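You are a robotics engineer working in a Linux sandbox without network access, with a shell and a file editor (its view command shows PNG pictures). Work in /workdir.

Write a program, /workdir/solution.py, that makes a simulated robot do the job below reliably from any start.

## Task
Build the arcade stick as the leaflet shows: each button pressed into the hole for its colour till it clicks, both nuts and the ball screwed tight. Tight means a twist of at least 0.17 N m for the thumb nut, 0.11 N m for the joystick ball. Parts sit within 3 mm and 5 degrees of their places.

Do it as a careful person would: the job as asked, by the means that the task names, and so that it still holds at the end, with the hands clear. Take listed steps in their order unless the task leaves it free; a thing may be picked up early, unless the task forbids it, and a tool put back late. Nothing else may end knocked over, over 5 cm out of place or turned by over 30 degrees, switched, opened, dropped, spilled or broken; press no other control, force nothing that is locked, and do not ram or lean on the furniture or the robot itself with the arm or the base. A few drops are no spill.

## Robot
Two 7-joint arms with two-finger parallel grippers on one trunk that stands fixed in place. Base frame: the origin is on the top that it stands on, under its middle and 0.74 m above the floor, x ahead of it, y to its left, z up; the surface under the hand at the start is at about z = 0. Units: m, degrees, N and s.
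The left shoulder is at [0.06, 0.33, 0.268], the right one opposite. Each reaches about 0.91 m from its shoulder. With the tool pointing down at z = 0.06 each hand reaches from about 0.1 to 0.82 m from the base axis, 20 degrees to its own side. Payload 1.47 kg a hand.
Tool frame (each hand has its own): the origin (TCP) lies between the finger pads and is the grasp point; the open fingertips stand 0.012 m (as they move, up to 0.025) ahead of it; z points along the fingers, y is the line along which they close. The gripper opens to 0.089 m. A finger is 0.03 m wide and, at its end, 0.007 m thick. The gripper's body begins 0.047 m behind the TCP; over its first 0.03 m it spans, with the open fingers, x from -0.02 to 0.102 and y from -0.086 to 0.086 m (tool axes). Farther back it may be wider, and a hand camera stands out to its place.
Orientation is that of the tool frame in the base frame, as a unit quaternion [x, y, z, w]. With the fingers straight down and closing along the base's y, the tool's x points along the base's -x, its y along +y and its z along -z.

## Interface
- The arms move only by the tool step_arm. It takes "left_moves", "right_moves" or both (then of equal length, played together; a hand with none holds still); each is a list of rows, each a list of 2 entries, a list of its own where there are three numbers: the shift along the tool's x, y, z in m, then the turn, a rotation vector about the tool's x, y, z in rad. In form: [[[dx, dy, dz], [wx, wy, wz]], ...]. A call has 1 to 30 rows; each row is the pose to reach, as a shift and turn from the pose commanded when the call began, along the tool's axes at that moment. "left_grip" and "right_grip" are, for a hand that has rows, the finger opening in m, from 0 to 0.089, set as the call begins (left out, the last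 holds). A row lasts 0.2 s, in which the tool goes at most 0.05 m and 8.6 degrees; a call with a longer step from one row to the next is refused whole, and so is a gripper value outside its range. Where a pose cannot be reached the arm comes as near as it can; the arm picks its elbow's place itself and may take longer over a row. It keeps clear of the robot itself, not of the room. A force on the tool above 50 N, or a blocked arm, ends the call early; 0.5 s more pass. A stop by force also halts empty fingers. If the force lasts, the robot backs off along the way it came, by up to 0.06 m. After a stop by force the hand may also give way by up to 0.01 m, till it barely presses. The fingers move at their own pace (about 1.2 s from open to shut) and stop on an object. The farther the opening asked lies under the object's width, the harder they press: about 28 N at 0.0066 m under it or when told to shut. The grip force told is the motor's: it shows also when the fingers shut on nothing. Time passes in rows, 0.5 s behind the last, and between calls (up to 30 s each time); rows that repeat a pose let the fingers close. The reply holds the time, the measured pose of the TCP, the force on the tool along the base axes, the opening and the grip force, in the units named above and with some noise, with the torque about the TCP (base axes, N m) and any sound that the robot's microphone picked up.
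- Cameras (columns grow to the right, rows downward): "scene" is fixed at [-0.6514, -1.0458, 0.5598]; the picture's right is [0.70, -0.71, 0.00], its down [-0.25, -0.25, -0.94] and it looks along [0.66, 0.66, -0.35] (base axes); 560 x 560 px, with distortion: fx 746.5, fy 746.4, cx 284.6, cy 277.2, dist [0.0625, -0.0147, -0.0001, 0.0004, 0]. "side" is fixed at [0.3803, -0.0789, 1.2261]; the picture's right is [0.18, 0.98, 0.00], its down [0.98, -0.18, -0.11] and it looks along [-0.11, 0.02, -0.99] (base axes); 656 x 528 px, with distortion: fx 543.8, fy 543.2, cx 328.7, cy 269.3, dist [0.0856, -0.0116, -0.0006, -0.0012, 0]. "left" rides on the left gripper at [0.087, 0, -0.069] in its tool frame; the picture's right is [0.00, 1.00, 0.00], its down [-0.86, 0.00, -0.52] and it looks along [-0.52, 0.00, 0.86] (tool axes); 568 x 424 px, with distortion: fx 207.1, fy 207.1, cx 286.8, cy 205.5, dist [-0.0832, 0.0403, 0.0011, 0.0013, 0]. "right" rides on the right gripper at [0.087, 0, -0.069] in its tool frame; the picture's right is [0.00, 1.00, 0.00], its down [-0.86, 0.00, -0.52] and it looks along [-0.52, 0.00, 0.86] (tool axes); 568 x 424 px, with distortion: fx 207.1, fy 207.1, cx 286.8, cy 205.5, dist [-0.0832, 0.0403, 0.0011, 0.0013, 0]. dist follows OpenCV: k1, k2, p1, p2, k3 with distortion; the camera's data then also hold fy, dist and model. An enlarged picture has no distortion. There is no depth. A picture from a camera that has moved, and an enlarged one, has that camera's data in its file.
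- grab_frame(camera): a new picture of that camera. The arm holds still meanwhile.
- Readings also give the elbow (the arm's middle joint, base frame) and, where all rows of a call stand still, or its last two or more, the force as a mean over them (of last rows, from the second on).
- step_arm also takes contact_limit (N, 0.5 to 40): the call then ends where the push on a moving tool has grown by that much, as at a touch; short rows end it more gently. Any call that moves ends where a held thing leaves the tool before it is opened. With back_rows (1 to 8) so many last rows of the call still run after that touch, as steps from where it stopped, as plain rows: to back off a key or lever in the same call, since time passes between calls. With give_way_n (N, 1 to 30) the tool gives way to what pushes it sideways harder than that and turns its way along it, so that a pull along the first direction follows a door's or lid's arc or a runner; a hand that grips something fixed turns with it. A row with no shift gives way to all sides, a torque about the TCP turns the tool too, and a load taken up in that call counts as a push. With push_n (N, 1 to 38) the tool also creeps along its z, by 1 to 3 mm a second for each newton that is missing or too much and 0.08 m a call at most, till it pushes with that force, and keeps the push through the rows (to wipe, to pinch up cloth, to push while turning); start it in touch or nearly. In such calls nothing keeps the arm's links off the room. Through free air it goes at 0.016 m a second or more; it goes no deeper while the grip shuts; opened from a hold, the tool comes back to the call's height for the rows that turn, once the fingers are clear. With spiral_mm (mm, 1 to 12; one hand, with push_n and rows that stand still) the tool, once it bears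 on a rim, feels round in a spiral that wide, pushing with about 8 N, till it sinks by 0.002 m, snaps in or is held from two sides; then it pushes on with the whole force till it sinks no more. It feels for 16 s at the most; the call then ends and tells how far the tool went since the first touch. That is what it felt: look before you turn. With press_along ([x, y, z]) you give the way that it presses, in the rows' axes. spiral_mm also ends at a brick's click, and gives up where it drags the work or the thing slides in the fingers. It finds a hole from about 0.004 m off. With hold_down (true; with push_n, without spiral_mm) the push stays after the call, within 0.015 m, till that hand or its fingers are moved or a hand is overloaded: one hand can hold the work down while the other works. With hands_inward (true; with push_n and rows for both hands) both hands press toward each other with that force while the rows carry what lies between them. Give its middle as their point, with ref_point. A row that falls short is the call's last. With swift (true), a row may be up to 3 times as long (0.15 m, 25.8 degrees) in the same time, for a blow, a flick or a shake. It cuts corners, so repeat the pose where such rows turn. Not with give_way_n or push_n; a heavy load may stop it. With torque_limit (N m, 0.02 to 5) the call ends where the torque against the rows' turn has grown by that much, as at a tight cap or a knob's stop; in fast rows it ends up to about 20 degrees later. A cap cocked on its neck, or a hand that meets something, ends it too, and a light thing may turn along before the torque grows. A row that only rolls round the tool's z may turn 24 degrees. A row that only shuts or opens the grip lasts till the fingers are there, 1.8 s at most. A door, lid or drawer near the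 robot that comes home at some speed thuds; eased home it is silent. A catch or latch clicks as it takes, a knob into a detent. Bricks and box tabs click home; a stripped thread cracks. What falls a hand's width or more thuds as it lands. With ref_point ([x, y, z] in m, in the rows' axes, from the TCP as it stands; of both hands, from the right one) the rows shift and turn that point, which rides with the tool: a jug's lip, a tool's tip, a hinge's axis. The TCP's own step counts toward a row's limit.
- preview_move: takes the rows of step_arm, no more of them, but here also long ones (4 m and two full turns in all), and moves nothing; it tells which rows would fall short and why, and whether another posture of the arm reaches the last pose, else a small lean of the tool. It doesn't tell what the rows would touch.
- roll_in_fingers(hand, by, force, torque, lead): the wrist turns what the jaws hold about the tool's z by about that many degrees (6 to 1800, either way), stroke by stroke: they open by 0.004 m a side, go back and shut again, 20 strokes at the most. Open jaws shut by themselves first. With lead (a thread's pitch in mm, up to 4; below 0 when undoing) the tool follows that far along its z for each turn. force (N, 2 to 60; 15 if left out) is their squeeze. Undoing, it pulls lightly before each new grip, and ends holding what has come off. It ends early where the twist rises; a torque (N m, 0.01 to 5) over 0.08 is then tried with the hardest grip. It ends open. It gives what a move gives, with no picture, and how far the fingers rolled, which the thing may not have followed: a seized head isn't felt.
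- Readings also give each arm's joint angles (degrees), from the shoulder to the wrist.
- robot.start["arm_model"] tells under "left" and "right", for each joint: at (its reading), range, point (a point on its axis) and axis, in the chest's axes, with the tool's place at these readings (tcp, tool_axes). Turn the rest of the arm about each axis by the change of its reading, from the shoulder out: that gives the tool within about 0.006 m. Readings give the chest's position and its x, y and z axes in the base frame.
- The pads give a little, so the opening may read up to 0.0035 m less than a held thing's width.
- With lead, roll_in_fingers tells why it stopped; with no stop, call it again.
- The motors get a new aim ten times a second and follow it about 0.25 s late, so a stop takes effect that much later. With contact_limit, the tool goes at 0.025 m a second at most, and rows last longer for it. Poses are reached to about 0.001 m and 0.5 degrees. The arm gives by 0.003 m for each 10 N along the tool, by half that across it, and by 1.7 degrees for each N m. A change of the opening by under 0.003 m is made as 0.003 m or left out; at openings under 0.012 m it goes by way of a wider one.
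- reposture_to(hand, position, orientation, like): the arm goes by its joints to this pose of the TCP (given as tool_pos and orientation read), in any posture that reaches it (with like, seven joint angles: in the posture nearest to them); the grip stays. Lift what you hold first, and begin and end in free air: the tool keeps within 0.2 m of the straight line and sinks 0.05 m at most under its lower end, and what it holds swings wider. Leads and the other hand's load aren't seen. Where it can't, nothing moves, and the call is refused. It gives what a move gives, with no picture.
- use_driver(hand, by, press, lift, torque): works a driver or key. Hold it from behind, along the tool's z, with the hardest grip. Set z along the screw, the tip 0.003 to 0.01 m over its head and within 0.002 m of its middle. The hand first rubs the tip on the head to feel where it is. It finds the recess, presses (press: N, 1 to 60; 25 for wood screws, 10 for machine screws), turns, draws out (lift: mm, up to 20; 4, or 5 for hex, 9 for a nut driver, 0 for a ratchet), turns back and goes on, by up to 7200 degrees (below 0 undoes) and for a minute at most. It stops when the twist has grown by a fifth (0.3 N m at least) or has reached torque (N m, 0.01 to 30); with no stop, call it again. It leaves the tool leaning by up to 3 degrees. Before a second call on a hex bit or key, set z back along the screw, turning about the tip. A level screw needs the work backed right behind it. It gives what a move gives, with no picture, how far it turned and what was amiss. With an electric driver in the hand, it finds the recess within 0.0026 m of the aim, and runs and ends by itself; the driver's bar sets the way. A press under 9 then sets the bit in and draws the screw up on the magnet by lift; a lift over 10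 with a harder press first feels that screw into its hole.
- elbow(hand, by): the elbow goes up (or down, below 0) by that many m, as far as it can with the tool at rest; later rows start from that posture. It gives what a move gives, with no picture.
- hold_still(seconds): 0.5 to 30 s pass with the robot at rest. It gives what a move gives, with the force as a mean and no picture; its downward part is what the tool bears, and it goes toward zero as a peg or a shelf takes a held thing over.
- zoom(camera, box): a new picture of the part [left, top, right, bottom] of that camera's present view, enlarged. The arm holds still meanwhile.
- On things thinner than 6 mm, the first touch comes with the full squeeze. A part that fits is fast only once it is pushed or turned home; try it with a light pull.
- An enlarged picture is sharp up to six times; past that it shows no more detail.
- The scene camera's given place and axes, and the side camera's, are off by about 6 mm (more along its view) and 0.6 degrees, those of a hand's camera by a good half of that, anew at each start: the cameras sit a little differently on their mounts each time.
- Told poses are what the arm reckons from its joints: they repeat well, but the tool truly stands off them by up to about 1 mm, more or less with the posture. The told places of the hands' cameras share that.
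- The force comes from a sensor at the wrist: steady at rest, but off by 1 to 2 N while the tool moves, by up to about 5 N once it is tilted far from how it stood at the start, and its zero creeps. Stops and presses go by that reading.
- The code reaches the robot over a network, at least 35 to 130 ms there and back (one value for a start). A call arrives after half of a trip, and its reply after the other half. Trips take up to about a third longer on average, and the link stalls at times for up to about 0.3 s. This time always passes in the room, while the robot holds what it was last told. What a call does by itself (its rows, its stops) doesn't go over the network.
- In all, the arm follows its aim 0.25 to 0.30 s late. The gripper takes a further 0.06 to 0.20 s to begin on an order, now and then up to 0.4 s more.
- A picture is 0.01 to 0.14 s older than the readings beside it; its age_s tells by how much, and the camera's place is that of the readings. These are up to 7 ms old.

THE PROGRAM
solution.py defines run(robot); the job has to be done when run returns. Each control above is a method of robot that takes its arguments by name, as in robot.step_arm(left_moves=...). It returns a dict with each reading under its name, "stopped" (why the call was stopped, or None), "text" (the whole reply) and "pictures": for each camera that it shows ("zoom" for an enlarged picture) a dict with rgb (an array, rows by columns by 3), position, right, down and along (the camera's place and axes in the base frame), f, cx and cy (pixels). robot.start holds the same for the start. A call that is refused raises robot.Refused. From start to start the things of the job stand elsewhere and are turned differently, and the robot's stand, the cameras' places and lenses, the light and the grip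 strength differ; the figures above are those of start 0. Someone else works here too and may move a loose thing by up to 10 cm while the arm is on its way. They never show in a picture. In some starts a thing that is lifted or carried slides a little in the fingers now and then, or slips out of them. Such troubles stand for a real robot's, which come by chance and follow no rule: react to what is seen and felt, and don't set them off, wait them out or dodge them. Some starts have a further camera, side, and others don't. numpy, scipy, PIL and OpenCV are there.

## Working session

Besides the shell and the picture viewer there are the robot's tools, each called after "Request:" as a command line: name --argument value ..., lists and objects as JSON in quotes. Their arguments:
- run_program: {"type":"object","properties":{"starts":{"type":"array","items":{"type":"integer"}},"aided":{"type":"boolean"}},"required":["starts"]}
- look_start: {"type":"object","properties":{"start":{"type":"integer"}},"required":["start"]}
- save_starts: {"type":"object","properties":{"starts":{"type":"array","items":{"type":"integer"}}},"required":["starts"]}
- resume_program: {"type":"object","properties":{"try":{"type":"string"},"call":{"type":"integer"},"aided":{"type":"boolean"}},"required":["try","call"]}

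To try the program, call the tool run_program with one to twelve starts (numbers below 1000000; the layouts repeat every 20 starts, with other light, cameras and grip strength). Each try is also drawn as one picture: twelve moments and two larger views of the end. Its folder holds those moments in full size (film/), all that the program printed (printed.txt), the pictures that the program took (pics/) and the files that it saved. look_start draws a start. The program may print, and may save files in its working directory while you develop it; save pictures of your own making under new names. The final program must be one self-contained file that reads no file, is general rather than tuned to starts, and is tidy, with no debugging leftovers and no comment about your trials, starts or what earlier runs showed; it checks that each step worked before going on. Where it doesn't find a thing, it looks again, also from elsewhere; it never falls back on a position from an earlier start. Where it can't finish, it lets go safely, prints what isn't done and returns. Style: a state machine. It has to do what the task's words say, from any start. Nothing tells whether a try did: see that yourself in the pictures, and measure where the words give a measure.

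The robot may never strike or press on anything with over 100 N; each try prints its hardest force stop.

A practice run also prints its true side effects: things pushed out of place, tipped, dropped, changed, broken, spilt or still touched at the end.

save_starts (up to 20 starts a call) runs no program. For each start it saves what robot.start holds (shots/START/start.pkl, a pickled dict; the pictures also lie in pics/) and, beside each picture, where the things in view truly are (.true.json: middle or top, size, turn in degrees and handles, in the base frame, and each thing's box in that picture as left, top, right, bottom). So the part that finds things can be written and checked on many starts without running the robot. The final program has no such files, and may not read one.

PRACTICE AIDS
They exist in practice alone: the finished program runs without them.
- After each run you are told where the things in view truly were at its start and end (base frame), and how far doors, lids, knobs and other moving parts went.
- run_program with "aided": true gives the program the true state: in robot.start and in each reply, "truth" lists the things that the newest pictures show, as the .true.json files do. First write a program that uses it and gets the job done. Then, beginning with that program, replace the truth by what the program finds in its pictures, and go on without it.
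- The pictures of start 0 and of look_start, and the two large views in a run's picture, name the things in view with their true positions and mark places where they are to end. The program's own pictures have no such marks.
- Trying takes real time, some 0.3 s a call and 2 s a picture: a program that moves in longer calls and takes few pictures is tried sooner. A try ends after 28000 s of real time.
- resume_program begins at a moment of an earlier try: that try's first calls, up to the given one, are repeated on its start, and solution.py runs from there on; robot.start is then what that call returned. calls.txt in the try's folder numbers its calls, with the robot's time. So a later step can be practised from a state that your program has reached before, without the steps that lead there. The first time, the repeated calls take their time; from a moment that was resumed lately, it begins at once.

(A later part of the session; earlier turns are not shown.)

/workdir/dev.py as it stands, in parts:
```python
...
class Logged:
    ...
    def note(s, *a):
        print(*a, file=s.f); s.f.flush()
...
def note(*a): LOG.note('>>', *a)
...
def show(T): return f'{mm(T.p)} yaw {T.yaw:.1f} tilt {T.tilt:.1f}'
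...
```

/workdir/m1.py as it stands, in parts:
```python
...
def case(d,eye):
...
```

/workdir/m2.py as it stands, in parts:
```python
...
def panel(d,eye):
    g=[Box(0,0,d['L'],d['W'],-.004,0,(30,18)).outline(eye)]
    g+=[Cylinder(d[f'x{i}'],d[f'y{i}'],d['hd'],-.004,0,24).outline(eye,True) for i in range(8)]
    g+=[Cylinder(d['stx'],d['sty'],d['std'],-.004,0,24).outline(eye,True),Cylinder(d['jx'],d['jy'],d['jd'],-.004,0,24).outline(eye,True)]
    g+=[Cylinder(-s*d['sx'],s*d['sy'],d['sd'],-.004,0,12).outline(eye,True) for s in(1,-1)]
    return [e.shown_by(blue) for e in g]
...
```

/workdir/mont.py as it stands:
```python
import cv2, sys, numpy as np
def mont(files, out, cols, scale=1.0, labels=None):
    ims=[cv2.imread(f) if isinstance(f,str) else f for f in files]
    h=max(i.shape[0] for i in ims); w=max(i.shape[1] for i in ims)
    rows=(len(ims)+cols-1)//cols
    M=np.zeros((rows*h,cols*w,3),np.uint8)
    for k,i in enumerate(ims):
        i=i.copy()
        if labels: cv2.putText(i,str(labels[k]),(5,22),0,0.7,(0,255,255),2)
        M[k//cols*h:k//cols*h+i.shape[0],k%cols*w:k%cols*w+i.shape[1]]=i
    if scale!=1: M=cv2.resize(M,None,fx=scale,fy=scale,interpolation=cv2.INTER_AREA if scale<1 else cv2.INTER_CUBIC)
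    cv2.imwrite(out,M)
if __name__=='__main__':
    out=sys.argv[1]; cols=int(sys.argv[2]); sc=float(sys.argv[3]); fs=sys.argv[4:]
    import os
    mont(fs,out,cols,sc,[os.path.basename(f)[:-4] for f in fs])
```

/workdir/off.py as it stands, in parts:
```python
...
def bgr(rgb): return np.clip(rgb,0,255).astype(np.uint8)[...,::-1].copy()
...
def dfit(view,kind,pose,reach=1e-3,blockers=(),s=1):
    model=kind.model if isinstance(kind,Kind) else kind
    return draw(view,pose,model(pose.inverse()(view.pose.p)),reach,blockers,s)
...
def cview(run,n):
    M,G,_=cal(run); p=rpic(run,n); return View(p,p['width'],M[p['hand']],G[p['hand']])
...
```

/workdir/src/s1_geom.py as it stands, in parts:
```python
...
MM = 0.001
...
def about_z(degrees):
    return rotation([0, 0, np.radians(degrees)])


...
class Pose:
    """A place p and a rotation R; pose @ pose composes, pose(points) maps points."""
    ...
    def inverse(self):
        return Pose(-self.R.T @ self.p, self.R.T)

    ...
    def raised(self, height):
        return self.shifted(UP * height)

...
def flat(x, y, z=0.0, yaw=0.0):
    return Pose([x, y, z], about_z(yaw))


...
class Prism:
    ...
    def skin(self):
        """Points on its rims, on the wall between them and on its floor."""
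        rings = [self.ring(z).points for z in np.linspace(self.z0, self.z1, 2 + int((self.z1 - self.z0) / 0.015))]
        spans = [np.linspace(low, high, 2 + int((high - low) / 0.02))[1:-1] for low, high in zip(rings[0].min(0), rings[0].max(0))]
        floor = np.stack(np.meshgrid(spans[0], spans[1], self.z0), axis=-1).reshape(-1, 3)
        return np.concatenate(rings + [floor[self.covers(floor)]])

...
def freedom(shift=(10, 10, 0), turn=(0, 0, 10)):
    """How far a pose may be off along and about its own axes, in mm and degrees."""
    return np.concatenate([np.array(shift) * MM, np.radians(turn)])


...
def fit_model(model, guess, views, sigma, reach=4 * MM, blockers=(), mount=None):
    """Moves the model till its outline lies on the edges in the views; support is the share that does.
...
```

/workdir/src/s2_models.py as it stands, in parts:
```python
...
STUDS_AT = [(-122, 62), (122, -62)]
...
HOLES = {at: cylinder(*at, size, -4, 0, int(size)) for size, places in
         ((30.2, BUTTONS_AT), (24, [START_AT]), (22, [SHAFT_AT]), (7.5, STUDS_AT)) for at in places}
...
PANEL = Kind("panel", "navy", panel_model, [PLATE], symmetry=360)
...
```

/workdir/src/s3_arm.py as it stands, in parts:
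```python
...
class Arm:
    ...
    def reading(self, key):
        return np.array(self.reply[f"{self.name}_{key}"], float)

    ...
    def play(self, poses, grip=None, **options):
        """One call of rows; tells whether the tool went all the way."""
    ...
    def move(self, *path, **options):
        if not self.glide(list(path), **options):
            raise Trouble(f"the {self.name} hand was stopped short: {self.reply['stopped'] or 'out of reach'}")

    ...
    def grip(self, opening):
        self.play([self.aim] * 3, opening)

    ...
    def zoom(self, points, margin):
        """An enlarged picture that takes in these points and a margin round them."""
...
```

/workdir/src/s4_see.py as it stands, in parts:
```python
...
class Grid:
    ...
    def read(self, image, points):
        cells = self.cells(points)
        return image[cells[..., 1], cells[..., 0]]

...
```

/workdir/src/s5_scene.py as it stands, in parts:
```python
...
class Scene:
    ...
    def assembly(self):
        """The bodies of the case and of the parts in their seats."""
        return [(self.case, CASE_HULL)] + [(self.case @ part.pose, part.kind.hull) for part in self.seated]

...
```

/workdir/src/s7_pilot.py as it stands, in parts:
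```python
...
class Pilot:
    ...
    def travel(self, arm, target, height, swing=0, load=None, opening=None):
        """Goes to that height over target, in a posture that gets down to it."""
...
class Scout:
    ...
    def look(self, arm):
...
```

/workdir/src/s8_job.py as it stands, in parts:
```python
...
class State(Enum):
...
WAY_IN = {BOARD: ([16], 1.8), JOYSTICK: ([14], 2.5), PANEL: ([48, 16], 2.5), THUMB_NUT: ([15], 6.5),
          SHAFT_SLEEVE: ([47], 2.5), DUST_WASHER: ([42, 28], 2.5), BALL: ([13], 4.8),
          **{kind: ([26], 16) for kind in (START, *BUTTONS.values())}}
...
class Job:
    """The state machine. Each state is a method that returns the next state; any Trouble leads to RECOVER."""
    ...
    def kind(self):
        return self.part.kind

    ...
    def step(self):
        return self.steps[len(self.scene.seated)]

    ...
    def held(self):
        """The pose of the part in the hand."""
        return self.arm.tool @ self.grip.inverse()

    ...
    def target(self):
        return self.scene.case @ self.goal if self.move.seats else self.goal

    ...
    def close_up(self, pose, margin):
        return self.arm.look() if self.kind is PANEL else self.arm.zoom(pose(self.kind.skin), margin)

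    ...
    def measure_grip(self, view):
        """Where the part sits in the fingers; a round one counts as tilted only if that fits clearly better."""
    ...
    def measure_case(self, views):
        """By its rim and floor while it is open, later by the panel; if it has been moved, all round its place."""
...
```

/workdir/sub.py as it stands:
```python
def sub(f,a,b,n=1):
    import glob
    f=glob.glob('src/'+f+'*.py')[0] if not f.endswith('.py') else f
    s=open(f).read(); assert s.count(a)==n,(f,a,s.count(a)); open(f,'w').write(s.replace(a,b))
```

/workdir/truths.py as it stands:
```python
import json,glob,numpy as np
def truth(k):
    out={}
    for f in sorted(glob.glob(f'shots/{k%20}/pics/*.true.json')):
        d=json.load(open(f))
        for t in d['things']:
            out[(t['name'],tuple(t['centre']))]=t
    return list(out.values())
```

```bash
cd /workdir && sed -n 232,284p runs/030_start85/log.txt | cut -c1-220; sed -n 371,481p src/s1_geom.py
```

```text
== CHOOSE after #163 
== APPROACH after #163 panel right cost 2.6 seats True swing 0 from [227.3 210.5  27.4] yaw -100.5 tilt 0.0 to [249.  -99.9  50. ] yaw -90.4 tilt 0.0
#164 prev r
#165 198s step r  p 241.8,-14.7,199.6 q 48,-19,11,140,4,58,-34 F 0,0,0 w 66.5/0 
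#166 200s step r grip=0.071 p 242.2,-14.0,199.6 q 48,-19,11,140,4,58,-34 F 0,-0,0 w 71.6/0 
#167 203s repo r  p 246.7,-124.5,199.9 q 26,-10,-3,137,28,89,-148 F -0,0,-0 w 71.6/0 
#168 prev r
#169 205s step r  p 246.1,-124.5,135.8 q 26,-3,-2,141,29,79,-153 F -0,0,0 w 71.6/0 
#170 grab r
>>  fit measure_case case [ 250.1 -101.6   -0.5] yaw -90.4 tilt 0.0 moved [ 1.7  1.1 -0.5] sup 0.97 n 119
#171 prev r
#172 206s step r  p 246.8,-124.1,200.3 q 26,-10,-3,137,28,89,-148 F -1,0,0 w 71.6/0 
#173 209s repo r  p 184.9,70.4,199.7 q 39,-2,13,132,49,70,-126 F -0,-0,-0 w 71.6/0 
#174 prev r
#175 212s step r  p 219.9,186.5,104.2 q 44,28,16,110,47,57,-125 F 0,0,0 w 71.6/0 
== LOCATE after #175 
#176 grab r
#177 grab r
>>  fit locate panel [226.4 210.4  28.1] yaw -100.5 tilt 0.0 moved [ 0.3 -0.9  0.6] sup 0.88 n 227
>>  fit locate panel [226.2 209.8  27.3] yaw 79.5 tilt 0.0 moved [-0.9  1.  -0.1] sup 0.22 n 67
#178 216s step r lim=8 p 219.5,186.6,69.8 q 44,32,16,110,48,54,-128 F -0,0,0 w 71.6/0 
#179 grab r
>>  fit locate panel [226.3 210.6  28. ] yaw -100.5 tilt 0.0 moved [-0.2 -0.1 -0. ] sup 0.85 n 422
== PICK after #179 
#180 218s step r lim=6 p 219.8,186.2,44.8 q 43,35,16,110,48,52,-130 F -1,0,0 w 71.6/0 
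#181 220s step r grip=0.0 p 218.7,187.8,47.0 q 44,35,16,110,48,52,-129 F -2,0,6 w 52.0/26 
#182 221s step r lim=12 p 219.5,186.0,56.4 q 43,33,17,110,48,52,-129 F -0,0,-2 w 51.7/25 
#183 grab r
>>  fit measure_grip panel [227.8 209.2  36.6] yaw -100.6 tilt 0.4 moved [ 0.4  1.6 -3.7] sup 0.91 n 171
== CARRY after #183 
#184 prev r
#185 227s step r  p 246.2,-126.8,117.4 q 21,-0,3,142,30,77,-155 F -0,0,-2 w 51.7/25 
== ALIGN after #185 
#186 228s step r  p 246.2,-126.8,117.3 q 21,-0,3,142,30,77,-155 F -0,0,-2 w 51.7/25 
#187 grab r
>>  fit measure_grip panel [ 250.4 -102.3   97.7] yaw -90.6 tilt 0.2 moved [-0.1  0.2  0.1] sup 0.93 n 175
#188 229s step r  p 246.0,-126.6,114.9 q 21,0,3,142,30,76,-155 F -0,0,-2 w 51.7/25 
#189 230s step r  p 246.1,-126.4,85.0 q 22,5,3,143,31,71,-157 F -0,0,-2 w 51.7/25 
#190 grab r
>>  fit measure_grip panel [ 250.4 -102.2   65.4] yaw -90.6 tilt 0.2 moved [ 0.3  0.1 -0.1] sup 0.89 n 168
#191 232s step r  p 246.0,-125.5,83.4 q 22,5,3,143,31,71,-158 F -1,-0,-1 w 51.7/24 
== INSERT after #191 
#192 233s step r lim=5 p 246.2,-125.8,77.7 q 22,6,3,143,31,70,-158 F 0,1,-1 w 50.3/21 stopped in row 1 (right hand): TOUCH
!! TROUBLE insert the panel stands 8.7 mm over its seat
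== RECOVER after #192 foot [-0.1  0.3  8.7]
#193 235s step r lim=12 p 245.9,-125.9,102.5 q 21,2,3,143,30,74,-156 F -0,-0,0 w 36.4/1 stopped in row 2 (right hand): the held thing left the tool
== ALIGN after #193 
#194 236s step r  p 245.5,-125.8,117.5 q 21,-0,3,142,30,76,-155 F -0,-0,0 w 0.0/22 
!! TROUBLE align the panel has left the fingers
== RECOVER after #194 foot [-0.1 -0.4 48.5]
#195 238s step r grip=0.068 p 245.5,-125.7,117.3 q 21,-0,3,142,30,76,-155 F -0,-0,0 w 67.7/0 
#196 239s step r  p 245.9,-126.0,140.6 q 21,-4,3,141,29,80,-154 F -0,0,0 w 67.7/0 
== SEARCH after #196 
class Match:
    """Model points of one view and the picture edges that they belong to."""
    view: View
    points: np.ndarray
    pixels: np.ndarray
    normals: np.ndarray
    scale: np.ndarray
    found: np.ndarray
    index: np.ndarray

    def errors(self, camera_from_model):
        now = self.view.pixels(camera_from_model(self.points))
        return np.sum((now - self.pixels) * self.normals, axis=1)


def match_edges(view, pose, groups, reach, blockers=()):
    """Looks across each outline point, up to reach metres either way, for the edge in the picture."""
    parts, first = [], 0
    for edges in groups:
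        points = pose(edges.points)
        keep = view.sees(points) & ~behind(points, view.pose.p, blockers) & (True if edges.valid is None else edges.valid)
        index = np.flatnonzero(keep)
        first += len(points)
        if not len(index):
            continue
        points = points[index]
        pixels = view.project(points)
        along = unit(view.project(points + edges.tangents[index] @ pose.R.T * 1e-4) - pixels)
        normals = along[:, ::-1] * [1, -1]
        out = np.sum((view.project(points + edges.outward[index] @ pose.R.T * 1e-4) - pixels) * normals, axis=1)
        normals *= np.where(out < 0, -1, 1)[:, None]
        scale = view.focal[0] / view.pose.inverse()(points)[:, 2]
        half = int(np.clip(reach * np.median(scale), 2, 80))
        steps = np.arange(-half - 4, half + 5.0)
        line = pixels[:, None] + steps[None, :, None] * normals[:, None]
        profile = sum(view.colours(line + along[:, None] * shift) for shift in (-2, -1, 0, 1, 2)) / 5
        level = edges.contrast(profile)
        drop = (level[:, 2:-6] + level[:, 3:-5] - level[:, 5:-3] - level[:, 6:-2]) / 2
        if drop.ndim == 3:
            drop = np.linalg.norm(drop, axis=-1)
        best = np.argmax(drop * np.exp(-0.5 * (steps[4:-4] / (half + 1)) ** 2), axis=1)
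        rows = np.arange(len(best))[:, None]
        around = profile[rows, best[:, None] + np.arange(1, 8)]
        change = around[:, :2].mean(axis=1) - around[:, -2:].mean(axis=1)
        slope = np.maximum(np.einsum("nkc,nc->nk", around[:, :-1] - around[:, 1:], change), 0)
        slope = np.maximum(slope - 0.25 * slope.max(axis=1, keepdims=True), 0) + 1e-6
        offset = steps[4:-4][best] + slope @ np.arange(-2.5, 3) / slope.sum(axis=1)
        found = drop[rows[:, 0], best] > 1.0
        parts.append((edges.points[index], pixels + offset[:, None] * normals, normals, scale, found,
                      index + first - len(edges.points)))
    if not parts:
        return Match(view, np.zeros((0, 3)), np.zeros((0, 2)), np.zeros((0, 2)), np.zeros(0), np.zeros(0, bool),
                     np.zeros(0, int))
    return Match(view, *(np.concatenate(column) for column in zip(*parts)))


def solve(errors, start, sigma, noise):
    """Robust Gauss-Newton for the parameters whose sigma, the prior's width round zero, is not 0."""
    x, free = np.array(start, float), np.flatnonzero(sigma)
    for _ in range(4):
        e = errors(x)
        jacobian = np.column_stack([(errors(x + np.eye(len(x))[i] * 1e-5) - e) / 1e-5 for i in free])
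        weight = 1 / (1 + (e / noise) ** 2) ** 1.5 / noise ** 2
        prior = 1 / sigma[free] ** 2
        normal = jacobian.T @ (jacobian * weight[:, None]) + np.diag(prior)
        x[free] -= np.linalg.solve(normal, jacobian.T @ (weight * e) + prior * x[free])
    return x


def freedom(shift=(10, 10, 0), turn=(0, 0, 10)):
    """How far a pose may be off along and about its own axes, in mm and degrees."""
    return np.concatenate([np.array(shift) * MM, np.radians(turn)])


@dataclass
class Fit:
    pose: Pose
    support: float
    count: int
    mount: np.ndarray = None


def fit_model(model, guess, views, sigma, reach=4 * MM, blockers=(), mount=None):
    """Moves the model till its outline lies on the edges in the views; support is the share that does.

    Given a first guess of mount, the offset of the camera on its mount, that is fitted too."""
    calibrate = mount is not None
    sigma = np.concatenate([sigma, freedom((6, 6, 6), (0.7, 0.7, 0.7)) * calibrate])
    x = np.concatenate([np.zeros(6), mount if calibrate else np.zeros(6)])
    reaches = [reach * 0.6 ** k for k in range(12) if reach * 0.6 ** k > 0.7 * MM] + [0.7 * MM] * 2

    def cameras(x):
        return [view.told.nudged(x[6:]) if calibrate else view.pose for view in views]

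    def errors(x, found_only=True):
        pose = guess.nudged(x[:6])
        each = [m.errors(camera.inverse() @ pose) for m, camera in zip(matches, cameras(x))]
        return np.concatenate([e[m.found] if found_only else np.where(m.found, e, np.inf) for e, m in zip(each, matches)])

    for reach in reaches:
        pose = guess.nudged(x[:6])
        for view, camera in zip(views, cameras(x)):
            view.pose = camera
        matches = [match_edges(view, pose, model(pose.inverse()(view.pose.p)), reach, blockers) for view in views]
        if sum(m.found.sum() for m in matches) < 8:
            return Fit(guess, 0.0, 0)
        scale = np.concatenate([m.scale[m.found] for m in matches])
        x = solve(errors, x, sigma, np.maximum(0.4 * reach * scale, 0.7))
    scale = np.concatenate([m.scale for m in matches])
    close = np.abs(errors(x, False)) < np.maximum(0.35 * MM * scale, 1.0)
    return Fit(guess.nudged(x[:6]), float(close.mean()), int(close.sum()), x[6:])
```

```bash
cd /workdir && cp -r src bak/src_030 && cat build.py && cat > t1.py <<'EOF'
from sub import sub
sub('s8','''            self.pilot.travel(arm, self.target @ grasp.tool, 70 * MM, grasp.swing, opening=grasp.opening)
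            self.measure_case([arm.look()])
''','''            self.sight_studs()
''')
sub('s8','''    def is_fast(self):''','''    def sight_studs(self):
        """The panel will hide its seat: so that is measured first, from where the hand will hold the panel over it."""
        arm, grasp, scene = self.arm, self.move.grasp, self.scene
        self.pilot.travel(arm, self.target @ grasp.tool, 60 * MM, grasp.swing, opening=grasp.opening)
        self.measure_case([arm.look()])
        arm.move((self.target @ grasp.tool).raised(WAY_IN[PANEL][0][-1] * MM), contact_limit=8)
        fit = fit_model(case_model, scene.case, self.stud_views(self.target), freedom((3, 3, 3), (1, 1, 1)), 2.5 * MM, scene.assembly()[1:])
        if fit.support > 0.5:
            self.goal = scene.case.inverse() @ fit.pose @ self.step.pose

    def stud_views(self, panel):
        return [self.arm.look()] + [self.arm.zoom(panel(HOLES[at].skin()), 35 * MM) for at in STUDS_AT]

    def is_fast(self):''')
sub('s8','''PANEL: ([48, 16], 2.5)''','''PANEL: ([48, 19], 2.5)''')
sub('s8','''            views = [self.arm.look()]
            if self.kind is not PANEL:
                views.append(self.arm.zoom(np.vstack([self.held(self.kind.skin), self.target.p]), 20 * MM))
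            self.measure_grip(views[-1])
            if self.kind is not PANEL:
                self.measure_case(views)
''','''            if self.kind is PANEL:
                self.measure_grip(self.stud_views(self.held))
            else:
                views = [self.arm.look(), self.arm.zoom(np.vstack([self.held(self.kind.skin), self.target.p]), 20 * MM)]
                self.measure_grip(views[1:])
                self.measure_case(views)
''')
sub('s8','self.measure_grip(self.close_up(self.held, 12 * MM))','self.measure_grip([self.close_up(self.held, 12 * MM)])')
sub('s8','def measure_grip(self, view):','def measure_grip(self, views):')
sub('s8','fit_model(kind.model, guess, [view], freedom((4, 0.7, 3)','fit_model(kind.model, guess, views, freedom((4, 0.7, 3)')
sub('s8','fit_model(kind.model, self.held, [view], freedom((4, 0.7, 3)','fit_model(kind.model, self.held, views, freedom((4, 0.7, 3)')
sub('s8','fit_model(kind.model, guess, [view], freedom((4, 4, 4)','fit_model(kind.model, guess, views, freedom((4, 4, 4)')
EOF
python3 t1.py
cat > h1.py <<'EOF'
def HOOK(job):
    def insert(self):
        arm=self.arm
        def rd(tag):
            note(tag, 'h', round(self.height*1e3,1), 'F', arm.reading('ft_force').round(2), 'T', arm.reading('torque').round(3), 'w', round(arm.width*1e3,2))
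        for off in [(2.5,0,0),(0,0,0.7),(0,2.0,0),(0,1.0,0),(0,0,0)]:
            T=self.target@flat(off[0]*MM,off[1]*MM,0,off[2])@self.grip
            arm.move(T.raised(17*MM),speed=0.03); arm.play([arm.aim]*3); rd(f'off {off}'); f0=arm.reading('ft_force')[2]
            for h in np.arange(16,7.9,-1):
                arm.play([T.raised(h*MM)]*3); rd('  step')
                if arm.reading('ft_force')[2]-f0>1.0: break
            self.measure_grip([arm.look()]) if False else fit_model(PANEL.model,self.held,[arm.look()],freedom((4,4,4),(3,3,3)),5*MM)
            arm.move(T.raised(17*MM),speed=0.03); self.measure_grip(self.stud_views(self.held))
        return State.DONE
    Job.insert=insert
EOF
python3 build.py dev runs/030_start85 163 h1.py
```

```text
"""build.py dev|final [run_dir call [hook.py]]: concatenates the sources into solution.py"""
import sys,glob,pickle,base64,zlib,os
mode=sys.argv[1]
hooks=[a for a in sys.argv[2:] if a.endswith('.py')]; args=[a for a in sys.argv[2:] if not a.endswith('.py')]
s=''.join(open(f).read() for f in sorted(glob.glob('src/s*.py'))+([] if mode=='final' else ['dev.py'])+hooks)
if args:
    d=args[0].rstrip('/'); st={'call':int(args[1])}
    first=sorted(glob.glob('runs/*_start'+d.split('_start')[1]+'/start.pkl'))[-1]
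    st['start']=pickle.loads(zlib.decompress(open(first,'rb').read()))
    st['state']=open(f'{d}/state{int(args[1]):04d}.pkl','rb').read()
    s=s.replace('STATE = None','STATE = pickle.loads(zlib.decompress(base64.b64decode(%r)))'%base64.b64encode(zlib.compress(pickle.dumps(st))))
open('solution.py','w').write(s); compile(s,'solution.py','exec'); print(len(s.split('\n')),'lines')
2422 lines
```

Request:
resume_program --try "runs/030_start85" --call 163

```text
start 85: the program ran to its end; ended at 389 s after 175 calls; force stops 0; side effects: ak panel is still touched; picture: runs/031_start85/film.png
truly, at the start (base frame, m): circuit board middle [0.448, 0.174, 0.018], turned 166.0 degrees; joystick unit middle [0.407, 0.025, 0.039], turned 130.0 degrees; button panel middle [0.225, 0.211, 0.026], turned -100.0 degrees; shaft sleeve middle [0.503, -0.367, 0.015], turned -168.0 degrees; dust washer middle [0.404, -0.475, 0.019], turned -90.0 degrees; thumb nut middle [0.156, -0.484, 0.007], turned 28.0 degrees; thumb nut middle [0.484, -0.001, 0.007], turned -60.0 degrees; orange arcade button middle [0.445, -0.131, 0.015], turned 175.0 degrees; teal arcade button middle [0.375, -0.195, 0.015], turned -122.0 degrees; white arcade button middle [0.275, -0.311, 0.015], turned 132.0 degrees; purple arcade button middle [0.234, -0.59, 0.015], turned 36.0 degrees; teal arcade button middle [0.13, -0.239, 0.015], turned 89.0 degrees; purple arcade button middle [0.469, -0.296, 0.015], turned 174.0 degrees; orange arcade button middle [0.19, -0.375, 0.015], turned 162.0 degrees; white arcade button middle [-0.009, -0.427, 0.015], turned 128.0 degrees; start button middle [0.4, -0.071, 0.015], turned 77.0 degrees
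truly, at the end (base frame, m): circuit board middle [0.249, -0.147, 0.018], turned -90.0 degrees; joystick unit middle [0.241, -0.022, 0.047], turned -180.0 degrees; button panel middle [0.251, -0.102, 0.064], turned -90.0 degrees; shaft sleeve middle [0.503, -0.367, 0.015], turned -168.0 degrees; dust washer middle [0.404, -0.475, 0.019], turned -90.0 degrees; thumb nut middle [0.156, -0.484, 0.007], turned 28.0 degrees; thumb nut middle [0.484, -0.001, 0.007], turned -60.0 degrees; orange arcade button middle [0.445, -0.131, 0.015], turned 175.0 degrees; teal arcade button middle [0.375, -0.195, 0.015], turned -122.0 degrees; white arcade button middle [0.275, -0.311, 0.015], turned 132.0 degrees; purple arcade button middle [0.234, -0.59, 0.015], turned 36.0 degrees; teal arcade button middle [0.13, -0.239, 0.015], turned 89.0 degrees; purple arcade button middle [0.469, -0.296, 0.015], turned 174.0 degrees; orange arcade button middle [0.19, -0.375, 0.015], turned 162.0 degrees; white arcade button middle [-0.009, -0.427, 0.015], turned 128.0 degrees; start button middle [0.4, -0.071, 0.015], turned 77.0 degrees
INSERT: the right hand was stopped short: stopped in row 2 (right hand): the held thing left the tool; the commanded pose is now the measured one
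PICK: the fingers did not close on the panel as meant
calls 338 time 388s cpu 28s hues ['orange', 'teal', 'grey', 'purple', 'teal', 'purple', 'orange', 'grey']
```

```bash
cd /workdir && cut -c1-200 runs/031_start85/log.txt | grep -v "zoom\|grab\|prev" | sed -n 1,95p
```

```text
== CHOOSE after #163 
== APPROACH after #163 panel right cost 2.6 seats True swing 0 from [227.3 210.5  27.4] yaw -100.5 tilt 0.0 to [249.  -99.9  50. ] yaw -90.4 tilt 0.0
#165 198s step r  p 241.5,-15.3,199.8 q 48,-19,11,140,4,58,-34 F 1,0,0 w 66.5/0 
#166 200s step r grip=0.071 p 241.5,-15.2,200.0 q 48,-19,11,140,4,58,-34 F 0,0,0 w 71.6/0 
#167 203s repo r  p 247.0,-124.7,200.3 q 25,-10,-2,137,28,89,-148 F -0,0,0 w 71.6/0 
#169 204s step r  p 246.6,-125.2,126.1 q 26,-2,-1,142,29,78,-154 F -1,0,1 w 71.6/0 
>>  fit measure_case case [ 249.9 -101.5   -0.6] yaw -90.4 tilt 0.0 moved [ 1.6  0.9 -0.6] sup 0.96 n 117
#171 207s step r lim=8 p 247.2,-126.6,84.9 q 26,4,-1,143,31,71,-157 F 0,0,0 w 71.6/0 
>>  fit sight_studs case [ 250.2 -101.1   -0.6] yaw -90.3 tilt 0.2 moved [-0.4  0.4 -0. ] sup 0.88 n 145
#176 210s step r  p 247.7,-126.7,200.2 q 24,-10,-2,137,28,89,-148 F -0,0,0 w 71.6/0 
#177 211s repo r  p 184.7,70.7,200.6 q 38,-2,14,132,48,70,-126 F -0,0,0 w 71.6/0 
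#179 214s step r  p 220.9,186.3,103.9 q 42,28,17,110,46,57,-125 F -1,0,0 w 71.6/0 
== LOCATE after #179 
>>  fit locate panel [226.1 210.4  27.9] yaw -100.5 tilt 0.0 moved [ 0.4 -1.2  0.5] sup 0.90 n 235
>>  fit locate panel [225.9 209.8  27.2] yaw 79.5 tilt 0.0 moved [-1.   1.3 -0.2] sup 0.23 n 69
#182 218s step r lim=8 p 219.8,186.1,69.0 q 42,32,17,110,47,53,-128 F -0,0,0 w 71.6/0 
>>  fit locate panel [226.2 210.6  27.6] yaw -100.5 tilt 0.0 moved [-0.2  0.  -0.3] sup 0.87 n 438
== PICK after #183 
#184 220s step r lim=6 p 219.5,186.1,44.2 q 42,35,18,110,48,51,-130 F -0,-0,0 w 71.6/0 
#185 222s step r grip=0.0 p 218.5,187.4,46.8 q 42,35,18,110,47,51,-130 F -1,-1,6 w 52.0/27 
#186 224s step r lim=12 p 219.2,185.8,55.7 q 42,34,18,110,47,52,-128 F -0,0,-1 w 51.7/27 
>>  fit measure_grip panel [227.8 208.8  36. ] yaw -100.6 tilt 0.7 moved [ 0.5  2.  -3.6] sup 0.92 n 174
== CARRY after #187 
#189 230s step r  p 246.4,-126.3,117.3 q 20,-0,4,142,30,77,-155 F -0,0,-2 w 51.7/26 
== ALIGN after #189 
#190 231s step r  p 246.4,-126.3,117.2 q 20,-0,4,142,30,76,-155 F -0,0,-2 w 51.7/26 
>>  fit measure_grip panel [ 250.8 -101.6   97.2] yaw -90.4 tilt 0.2 moved [-0.4 -0.2 -0.5] sup 0.96 n 222
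#194 232s step r  p 246.3,-126.1,115.6 q 20,0,4,142,30,76,-155 F -1,0,-2 w 51.7/27 
#195 234s step r  p 246.8,-126.1,88.7 q 20,4,4,143,31,72,-157 F -1,0,-1 w 51.7/26 
>>  fit measure_grip panel [ 251.2 -101.9   68.9] yaw -90.4 tilt 0.2 moved [0.4 0.1 0.2] sup 0.94 n 218
#199 236s step r  p 245.7,-125.8,86.4 q 20,4,4,143,31,72,-157 F -0,0,-1 w 51.7/27 
#200 236s step r  p 245.7,-128.0,86.9 q 20,4,4,143,30,72,-158 F -0,0,-2 w 51.7/26 
#201 238s step r  p 245.8,-127.9,86.9 q 20,4,4,143,30,72,-158 F -0,0,-2 w 51.7/26 
>> off (2.5, 0, 0) h 17.7 F [-0.4  0.3 -1.5] T [-0.08 -0.04  0.03] w 51.7
#202 239s step r  p 246.1,-128.3,85.6 q 20,4,4,143,31,72,-158 F -0,0,-1 w 51.7/26 
>>   step h 16.4 F [-0.4  0.2 -1.3] T [-0.06 -0.07  0.02] w 51.7
#203 240s step r  p 246.4,-128.1,84.8 q 20,5,4,143,30,71,-158 F -0,0,-1 w 51.7/26 
>>   step h 15.6 F [-0.2  0.  -1.3] T [-0.05 -0.05  0.  ] w 51.7
#204 242s step r  p 246.1,-128.3,83.5 q 20,5,4,143,31,71,-158 F -0,0,-1 w 51.7/27 
>>   step h 14.3 F [-0.2  0.3 -1.2] T [-0.07 -0.02  0.03] w 51.7
#205 243s step r  p 246.1,-128.3,83.5 q 20,5,4,143,31,71,-158 F 0,0,0 w 51.7/26 
>>   step h 14.3 F [0.  0.  0.3] T [-0.06  0.01  0.05] w 51.7
>>  fit insert panel [ 250.8 -103.9   63.6] yaw -90.5 tilt 0.4 moved [-0.1  0.3 -0.1] sup 0.91 n 172
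#207 244s step r  p 246.1,-128.3,86.2 q 20,4,4,143,30,72,-158 F -1,0,-2 w 51.7/27 
>>  fit measure_grip panel [ 250.5 -103.7   66.1] yaw -90.4 tilt 0.3 moved [-0.3 -0.1 -0.3] sup 0.91 n 211
#211 246s step r  p 246.6,-125.9,87.0 q 20,5,4,142,30,72,-157 F -1,0,-2 w 51.7/26 
#212 247s step r  p 246.6,-126.1,86.9 q 20,5,4,142,30,72,-157 F -1,0,-2 w 51.7/26 
>> off (0, 0, 0.7) h 17.4 F [-0.8  0.4 -1.7] T [-0.07 -0.08  0.03] w 51.7
#213 248s step r  p 246.5,-126.0,85.6 q 20,5,4,142,30,72,-158 F -1,0,-1 w 51.7/26 
>>   step h 16.1 F [-1.   0.2 -1.3] T [-0.07 -0.14 -0.01] w 51.7
#214 250s step r  p 246.5,-126.2,84.7 q 20,5,4,143,30,72,-158 F -1,0,-2 w 51.7/26 
>>   step h 15.2 F [-1.2  0.1 -1.8] T [-0.05 -0.11 -0.02] w 51.7
#215 251s step r  p 246.1,-126.2,84.0 q 20,5,4,143,30,71,-158 F -1,0,-2 w 51.7/26 
>>   step h 14.5 F [-0.8  0.2 -1.6] T [-0.06 -0.08  0.01] w 51.7
#216 252s step r  p 246.1,-126.0,82.6 q 20,5,4,143,30,71,-158 F -0,1,-1 w 50.8/24 
>>   step h 13.1 F [-0.5  0.7 -1.3] T [-0.01 -0.08  0.05] w 50.8
#217 253s step r  p 246.6,-125.5,81.8 q 20,5,4,143,30,71,-158 F -0,1,-1 w 50.3/23 
>>   step h 12.3 F [-0.4  1.2 -1. ] T [ 0.03 -0.12  0.06] w 50.3
#218 255s step r  p 246.4,-125.5,81.3 q 20,5,4,143,31,71,-158 F -1,0,-1 w 50.0/27 
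>>   step h 11.9 F [-0.8  0.4 -1.3] T [ 0.05 -0.1   0.02] w 50.0
#219 256s step r  p 246.3,-125.6,80.3 q 20,6,4,143,31,71,-158 F -1,0,-1 w 50.0/26 
>>   step h 11.0 F [-0.7  0.4 -1. ] T [ 0.12 -0.1   0.01] w 50.0
#220 258s step r  p 246.5,-125.5,79.3 q 20,6,5,142,30,71,-158 F -1,0,-2 w 49.6/25 
>>   step h 9.8 F [-0.7  0.5 -1.6] T [ 0.02 -0.05  0.04] w 49.6
#221 259s step r  p 246.4,-125.5,78.1 q 20,6,5,143,30,70,-158 F -1,0,-1 w 49.6/25 
>>   step h 8.7 F [-0.7  0.5 -0.6] T [ 0.08 -0.11  0.07] w 49.6
>>  fit insert panel [ 251.  -100.7   54.3] yaw -90.4 tilt 2.3 moved [-0.2  0.6 -3.7] sup 0.91 n 174
#223 260s step r  p 246.2,-125.3,87.0 q 20,5,5,142,30,72,-157 F -0,2,-2 w 49.1/24 
>>  fit measure_grip panel [ 250.9 -100.6   61.9] yaw -90.3 tilt 3.7 moved [-0.2  0.8 -4.9] sup 0.88 n 214
#227 262s step r  p 247.7,-127.8,89.9 q 19,4,4,143,32,72,-162 F -1,0,-0 w 26.9/1 stopped in row 2 (right hand): the held thing left the tool
== RECOVER after #227 foot [ 0.7  2.4 17. ]
#228 264s step r grip=0.068 p 248.0,-127.9,89.8 q 19,4,4,144,32,72,-162 F -1,0,0 w 68.0/0 
#229 266s step r  p 246.8,-127.8,140.1 q 19,-4,4,142,30,80,-158 F -0,0,0 w 68.0/0 
== SEARCH after #229 
#231 268s step r  p 247.5,-127.8,200.1 q 18,-10,3,138,29,90,-153 F -0,0,0 w 68.0/0 
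#232 272s repo r  p 252.7,-101.4,250.2 q 51,-35,-1,145,-0,71,1 F 0,-0,0 w 68.0/0 
>>  fit notice_plates panel [249.4 -99.1  57.8] yaw -91.0 tilt 3.2 moved [0.4 0.2 0. ] sup 0.86 n 333
>>  fit notice_plates panel [249.6 -99.   57.3] yaw 89.0 tilt 3.2 moved [-0.2 -0.4 -0.4] sup 0.26 n 102
>>  add panel [249.4 -99.1  57.8] yaw -91.0 tilt 3.2
== CHOOSE after #238 
== APPROACH after #238 panel left cost 2.3 seats True swing 0 from [249.4 -99.1  57.8] yaw -91.0 tilt 3.2 to [ 249.9 -101.5   49.4] yaw -90.4 tilt 0.0
#239 286s repo r  p 220.4,-675.1,329.8 q -66,-19,1,119,0,80,-0 F 0,0,-1 w 68.0/0 
#240 288s step l grip=0.071 p 439.4,350.2,329.6 q -2,-19,-0,120,-0,80,0 F -0,0,-0 w 70.7/0 
#241 291s repo l  p 212.7,-61.5,199.8 q 80,-18,4,150,-66,43,114 F 0,-2,2 w 70.7/0 
#243 294s step l  p 236.2,-119.4,134.5 q 76,3,4,139,-79,39,128 F 1,-3,2 w 70.7/0 
== LOCATE after #243 
>>  fit locate panel [248.9 -98.6  57.9] yaw -90.2 tilt 3.2 moved [-0.5 -0.5  0.2] sup 0.95 n 253
>>  fit locate panel [249.2 -97.9  57.8] yaw 89.8 tilt 3.4 moved [1.2 0.3 0.1] sup 0.29 n 61
#247 298s step l lim=8 p 236.7,-119.2,100.2 q 76,8,4,138,-84,38,134 F 0,-3,2 w 70.7/0 
>>  fit locate panel [249.  -98.6  58.1] yaw -90.2 tilt 3.2 moved [0.  0.  0.2] sup 0.91 n 481
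== PICK after #248 
#249 301s step l lim=6 p 236.4,-119.1,75.1 q 76,13,4,137,-88,38,140 F 0,-2,2 w 70.7/0 
#250 304s step l grip=0.0 p 234.6,-119.6,77.8 q 76,12,4,137,-88,38,139 F 0,-2,2 w 0.0/20 stopped in row 3 (left hand): the held thing left the tool
!! TROUBLE pick the fingers did not close on the panel as meant
== RECOVER after #250 
```

```bash
cd /workdir && cat > h1.py <<'EOF'
def HOOK(job):
    def insert(self):
        arm=self.arm
        def rd(tag):
            note(tag, 'h', round(self.height*1e3,1), 'F', arm.reading('ft_force').round(2), 'T', arm.reading('torque').round(3), 'w', round(arm.width*1e3,2))
        for off in [(0,0,0),(-0.7,0,0),(0.7,0,0),(0,0.7,0),(0,-0.7,0),(0,0,0.3),(0,0,-0.3),(-1.4,0,0),(1.4,0,0),(0,1.4,0),(0,-1.4,0)]:
            T=self.target@flat(off[0]*MM,off[1]*MM,0,off[2])@self.grip
            arm.move(T.raised(18*MM),speed=0.03); arm.play([T.raised(15*MM)]*3); rd(f'off {off}'); f0=arm.reading('ft_force')[2]; w0=arm.width
            note('  at', show(self.target.inverse()@self.held))
            for h in np.arange(14,9.9,-1):
                arm.play([T.raised(h*MM)]*3); rd('  step')
                if arm.reading('ft_force')[2]-f0>1.0 or abs(arm.width-w0)>0.3*MM: break
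            arm.move(T.raised(18*MM),speed=0.02); g=self.grip; self.measure_grip(self.stud_views(self.held)); note('  grip change',show(g@self.grip.inverse()))
        return State.DONE
    Job.insert=insert
    Job.recover=lambda self: State.DONE
EOF
python3 build.py dev runs/030_start85 163 h1.py
```

```text
2423 lines
```

Request:
resume_program --try "runs/030_start85" --call 163

```text
start 85: the program ran to its end; ended at 252 s after 52 calls; force stops 0; side effects: none; picture: runs/032_start85/film.png
truly, at the start (base frame, m): circuit board middle [0.448, 0.174, 0.018], turned 166.0 degrees; joystick unit middle [0.407, 0.025, 0.039], turned 130.0 degrees; button panel middle [0.225, 0.211, 0.026], turned -100.0 degrees; shaft sleeve middle [0.503, -0.367, 0.015], turned -168.0 degrees; dust washer middle [0.404, -0.475, 0.019], turned -90.0 degrees; thumb nut middle [0.156, -0.484, 0.007], turned 28.0 degrees; thumb nut middle [0.484, -0.001, 0.007], turned -60.0 degrees; orange arcade button middle [0.445, -0.131, 0.015], turned 175.0 degrees; teal arcade button middle [0.375, -0.195, 0.015], turned -122.0 degrees; white arcade button middle [0.275, -0.311, 0.015], turned 132.0 degrees; purple arcade button middle [0.234, -0.59, 0.015], turned 36.0 degrees; teal arcade button middle [0.13, -0.239, 0.015], turned 89.0 degrees; purple arcade button middle [0.469, -0.296, 0.015], turned 174.0 degrees; orange arcade button middle [0.19, -0.375, 0.015], turned 162.0 degrees; white arcade button middle [-0.009, -0.427, 0.015], turned 128.0 degrees; start button middle [0.4, -0.071, 0.015], turned 77.0 degrees
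truly, at the end (base frame, m): circuit board middle [0.254, -0.128, 0.018], turned -90.0 degrees; joystick unit middle [0.246, -0.003, 0.047], turned -180.0 degrees; button panel middle [0.249, -0.084, 0.055], turned -93.0 degrees; shaft sleeve middle [0.503, -0.367, 0.015], turned -168.0 degrees; dust washer middle [0.404, -0.475, 0.019], turned -90.0 degrees; thumb nut middle [0.156, -0.484, 0.007], turned 28.0 degrees; thumb nut middle [0.484, -0.001, 0.007], turned -60.0 degrees; orange arcade button middle [0.445, -0.131, 0.015], turned 175.0 degrees; teal arcade button middle [0.375, -0.195, 0.015], turned -122.0 degrees; white arcade button middle [0.275, -0.311, 0.015], turned 132.0 degrees; purple arcade button middle [0.234, -0.59, 0.015], turned 36.0 degrees; teal arcade button middle [0.13, -0.239, 0.015], turned 89.0 degrees; purple arcade button middle [0.469, -0.296, 0.015], turned 174.0 degrees; orange arcade button middle [0.19, -0.375, 0.015], turned 162.0 degrees; white arcade button middle [-0.009, -0.427, 0.015], turned 128.0 degrees; start button middle [0.4, -0.071, 0.015], turned 77.0 degrees
INSERT: the right hand was stopped short: stopped in row 4 (right hand): the held thing left the tool; the commanded pose is now the measured one
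calls 215 time 252s cpu 4s hues ['orange', 'teal', 'grey', 'purple', 'teal', 'purple', 'orange', 'grey']
```

```bash
cd /workdir && cut -c1-170 runs/032_start85/log.txt | grep "^>>\|^!!" | grep -v "fit locate"
```

```text
>>  fit measure_case case [ 249.8 -101.5   -0.5] yaw -90.4 tilt 0.0 moved [ 1.5  0.8 -0.5] sup 0.96 n 117
>>  fit sight_studs case [ 249.8 -101.    -0.9] yaw -90.3 tilt 0.1 moved [-0.5  0.1 -0.4] sup 0.87 n 149
>>  fit measure_grip panel [229.3 209.5  32.5] yaw -101.5 tilt 3.9 moved [ 0.1  2.4 -7.9] sup 0.93 n 176
>>  fit measure_grip panel [ 249.9 -100.6   95.7] yaw -90.5 tilt 0.8 moved [-0.1  0.4 -0.9] sup 0.93 n 226
>>  fit measure_grip panel [ 249.7 -101.2   67.8] yaw -90.4 tilt 0.4 moved [0.3 0.1 0.1] sup 0.90 n 218
>> off (0, 0, 0) h 15.0 F [-0.5  0.1 -1.3] T [-0.06 -0.08  0.01] w 49.1
>>   at [-0.1 -0.  15. ] yaw -0.1 tilt 0.3
>>   step h 13.5 F [ 0.   0.5 -1.4] T [-0.1  -0.03  0.07] w 49.1
>>   step h 12.9 F [ 0.1  0.3 -1.1] T [-0.1  -0.07  0.08] w 49.1
>>   step h 11.4 F [ 0.2  0.3 -1.1] T [-0.11 -0.1   0.09] w 49.1
>>   step h 11.2 F [ 0.   0.1 -1.1] T [-0.08 -0.09  0.05] w 49.1
>>   step h 9.5 F [ 0.   0.3 -1.4] T [-0.1  -0.08  0.1 ] w 49.1
>>  fit measure_grip panel [ 249.4 -100.8   66.5] yaw -90.4 tilt 0.3 moved [-0.1 -0.  -0.2] sup 0.89 n 214
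>>   grip change [-0.1 -0.  -0.2] yaw 0.1 tilt 0.3
>> off (-0.7, 0, 0) h 14.7 F [-0.1  0.4 -2. ] T [-0.06  0.03  0.05] w 49.1
>>   at [-0.7 -0.3 14.7] yaw -0.1 tilt 0.2
>>   step h 13.9 F [-0.2  0.2 -1.7] T [-0.06  0.01  0.03] w 49.1
>>   step h 11.9 F [-4.2 -8.4  4.3] T [-0.13  0.05  0.27] w 10.4
```

```bash
cd /workdir && grep -n "zoom\|grab\|fit" runs/032_start85/log.txt | cut -c1-100 | sed -n 1,26p | tr '\n' ';' ; cat > t1.py <<'EOF'
exec(open('off.py').read())
run='032_start85'
case=Pose([.2498,-.101,-.0009],about_z(-90.3))
ims=[dfit(cview(run,n),case_model,case) for n in (172,173,174)]
pan=Pose([.2497,-.1012,.0678],about_z(-90.4))
ims+=[bgr(cview(run,n).rgb) for n in (196,197,198)]
mont(ims,'my/a.png',3,1)
EOF
python3 t1.py
```

```text
9:#170 grab r;10:>>  fit measure_case case [ 249.8 -101.5   -0.5] yaw -90.4 tilt 0.0 moved [ 1.5  0.8 -0.5] sup 0.;12:#172 grab r;13:#173 zoom r;14:#174 zoom r;15:>>  fit sight_studs case [ 249.8 -101.    -0.9] yaw -90.3 tilt 0.1 moved [-0.5  0.1 -0.4] sup 0.8;22:#180 grab r;23:#181 grab r;24:>>  fit locate panel [226.5 210.5  28.2] yaw -100.5 tilt 0.0 moved [ 0.2 -0.8  0.8] sup 0.90 n 23;25:>>  fit locate panel [226.3 209.9  27.3] yaw 79.5 tilt 0.0 moved [-0.8  0.8 -0.1] sup 0.24 n 71;27:#183 grab r;28:>>  fit locate panel [226.5 210.6  28.3] yaw -100.5 tilt 0.0 moved [-0.1 -0.1  0.1] sup 0.86 n 42;33:#187 grab r;34:>>  fit measure_grip panel [229.3 209.5  32.5] yaw -101.5 tilt 3.9 moved [ 0.1  2.4 -7.9] sup 0.9;40:#191 grab r;41:#192 zoom r;42:#193 zoom r;43:>>  fit measure_grip panel [ 249.9 -100.6   95.7] yaw -90.5 tilt 0.8 moved [-0.1  0.4 -0.9] sup 0;46:#196 grab r;47:#197 zoom r;48:#198 zoom r;49:>>  fit measure_grip panel [ 249.7 -101.2   67.8] yaw -90.4 tilt 0.4 moved [0.3 0.1 0.1] sup 0.90;66:#208 grab r;67:#209 zoom r;68:#210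 zoom r;69:>>  fit measure_grip panel [ 249.4 -100.8   66.5] yaw -90.4 tilt 0.3 moved [-0.1 -0.  -0.2] sup 0;
```

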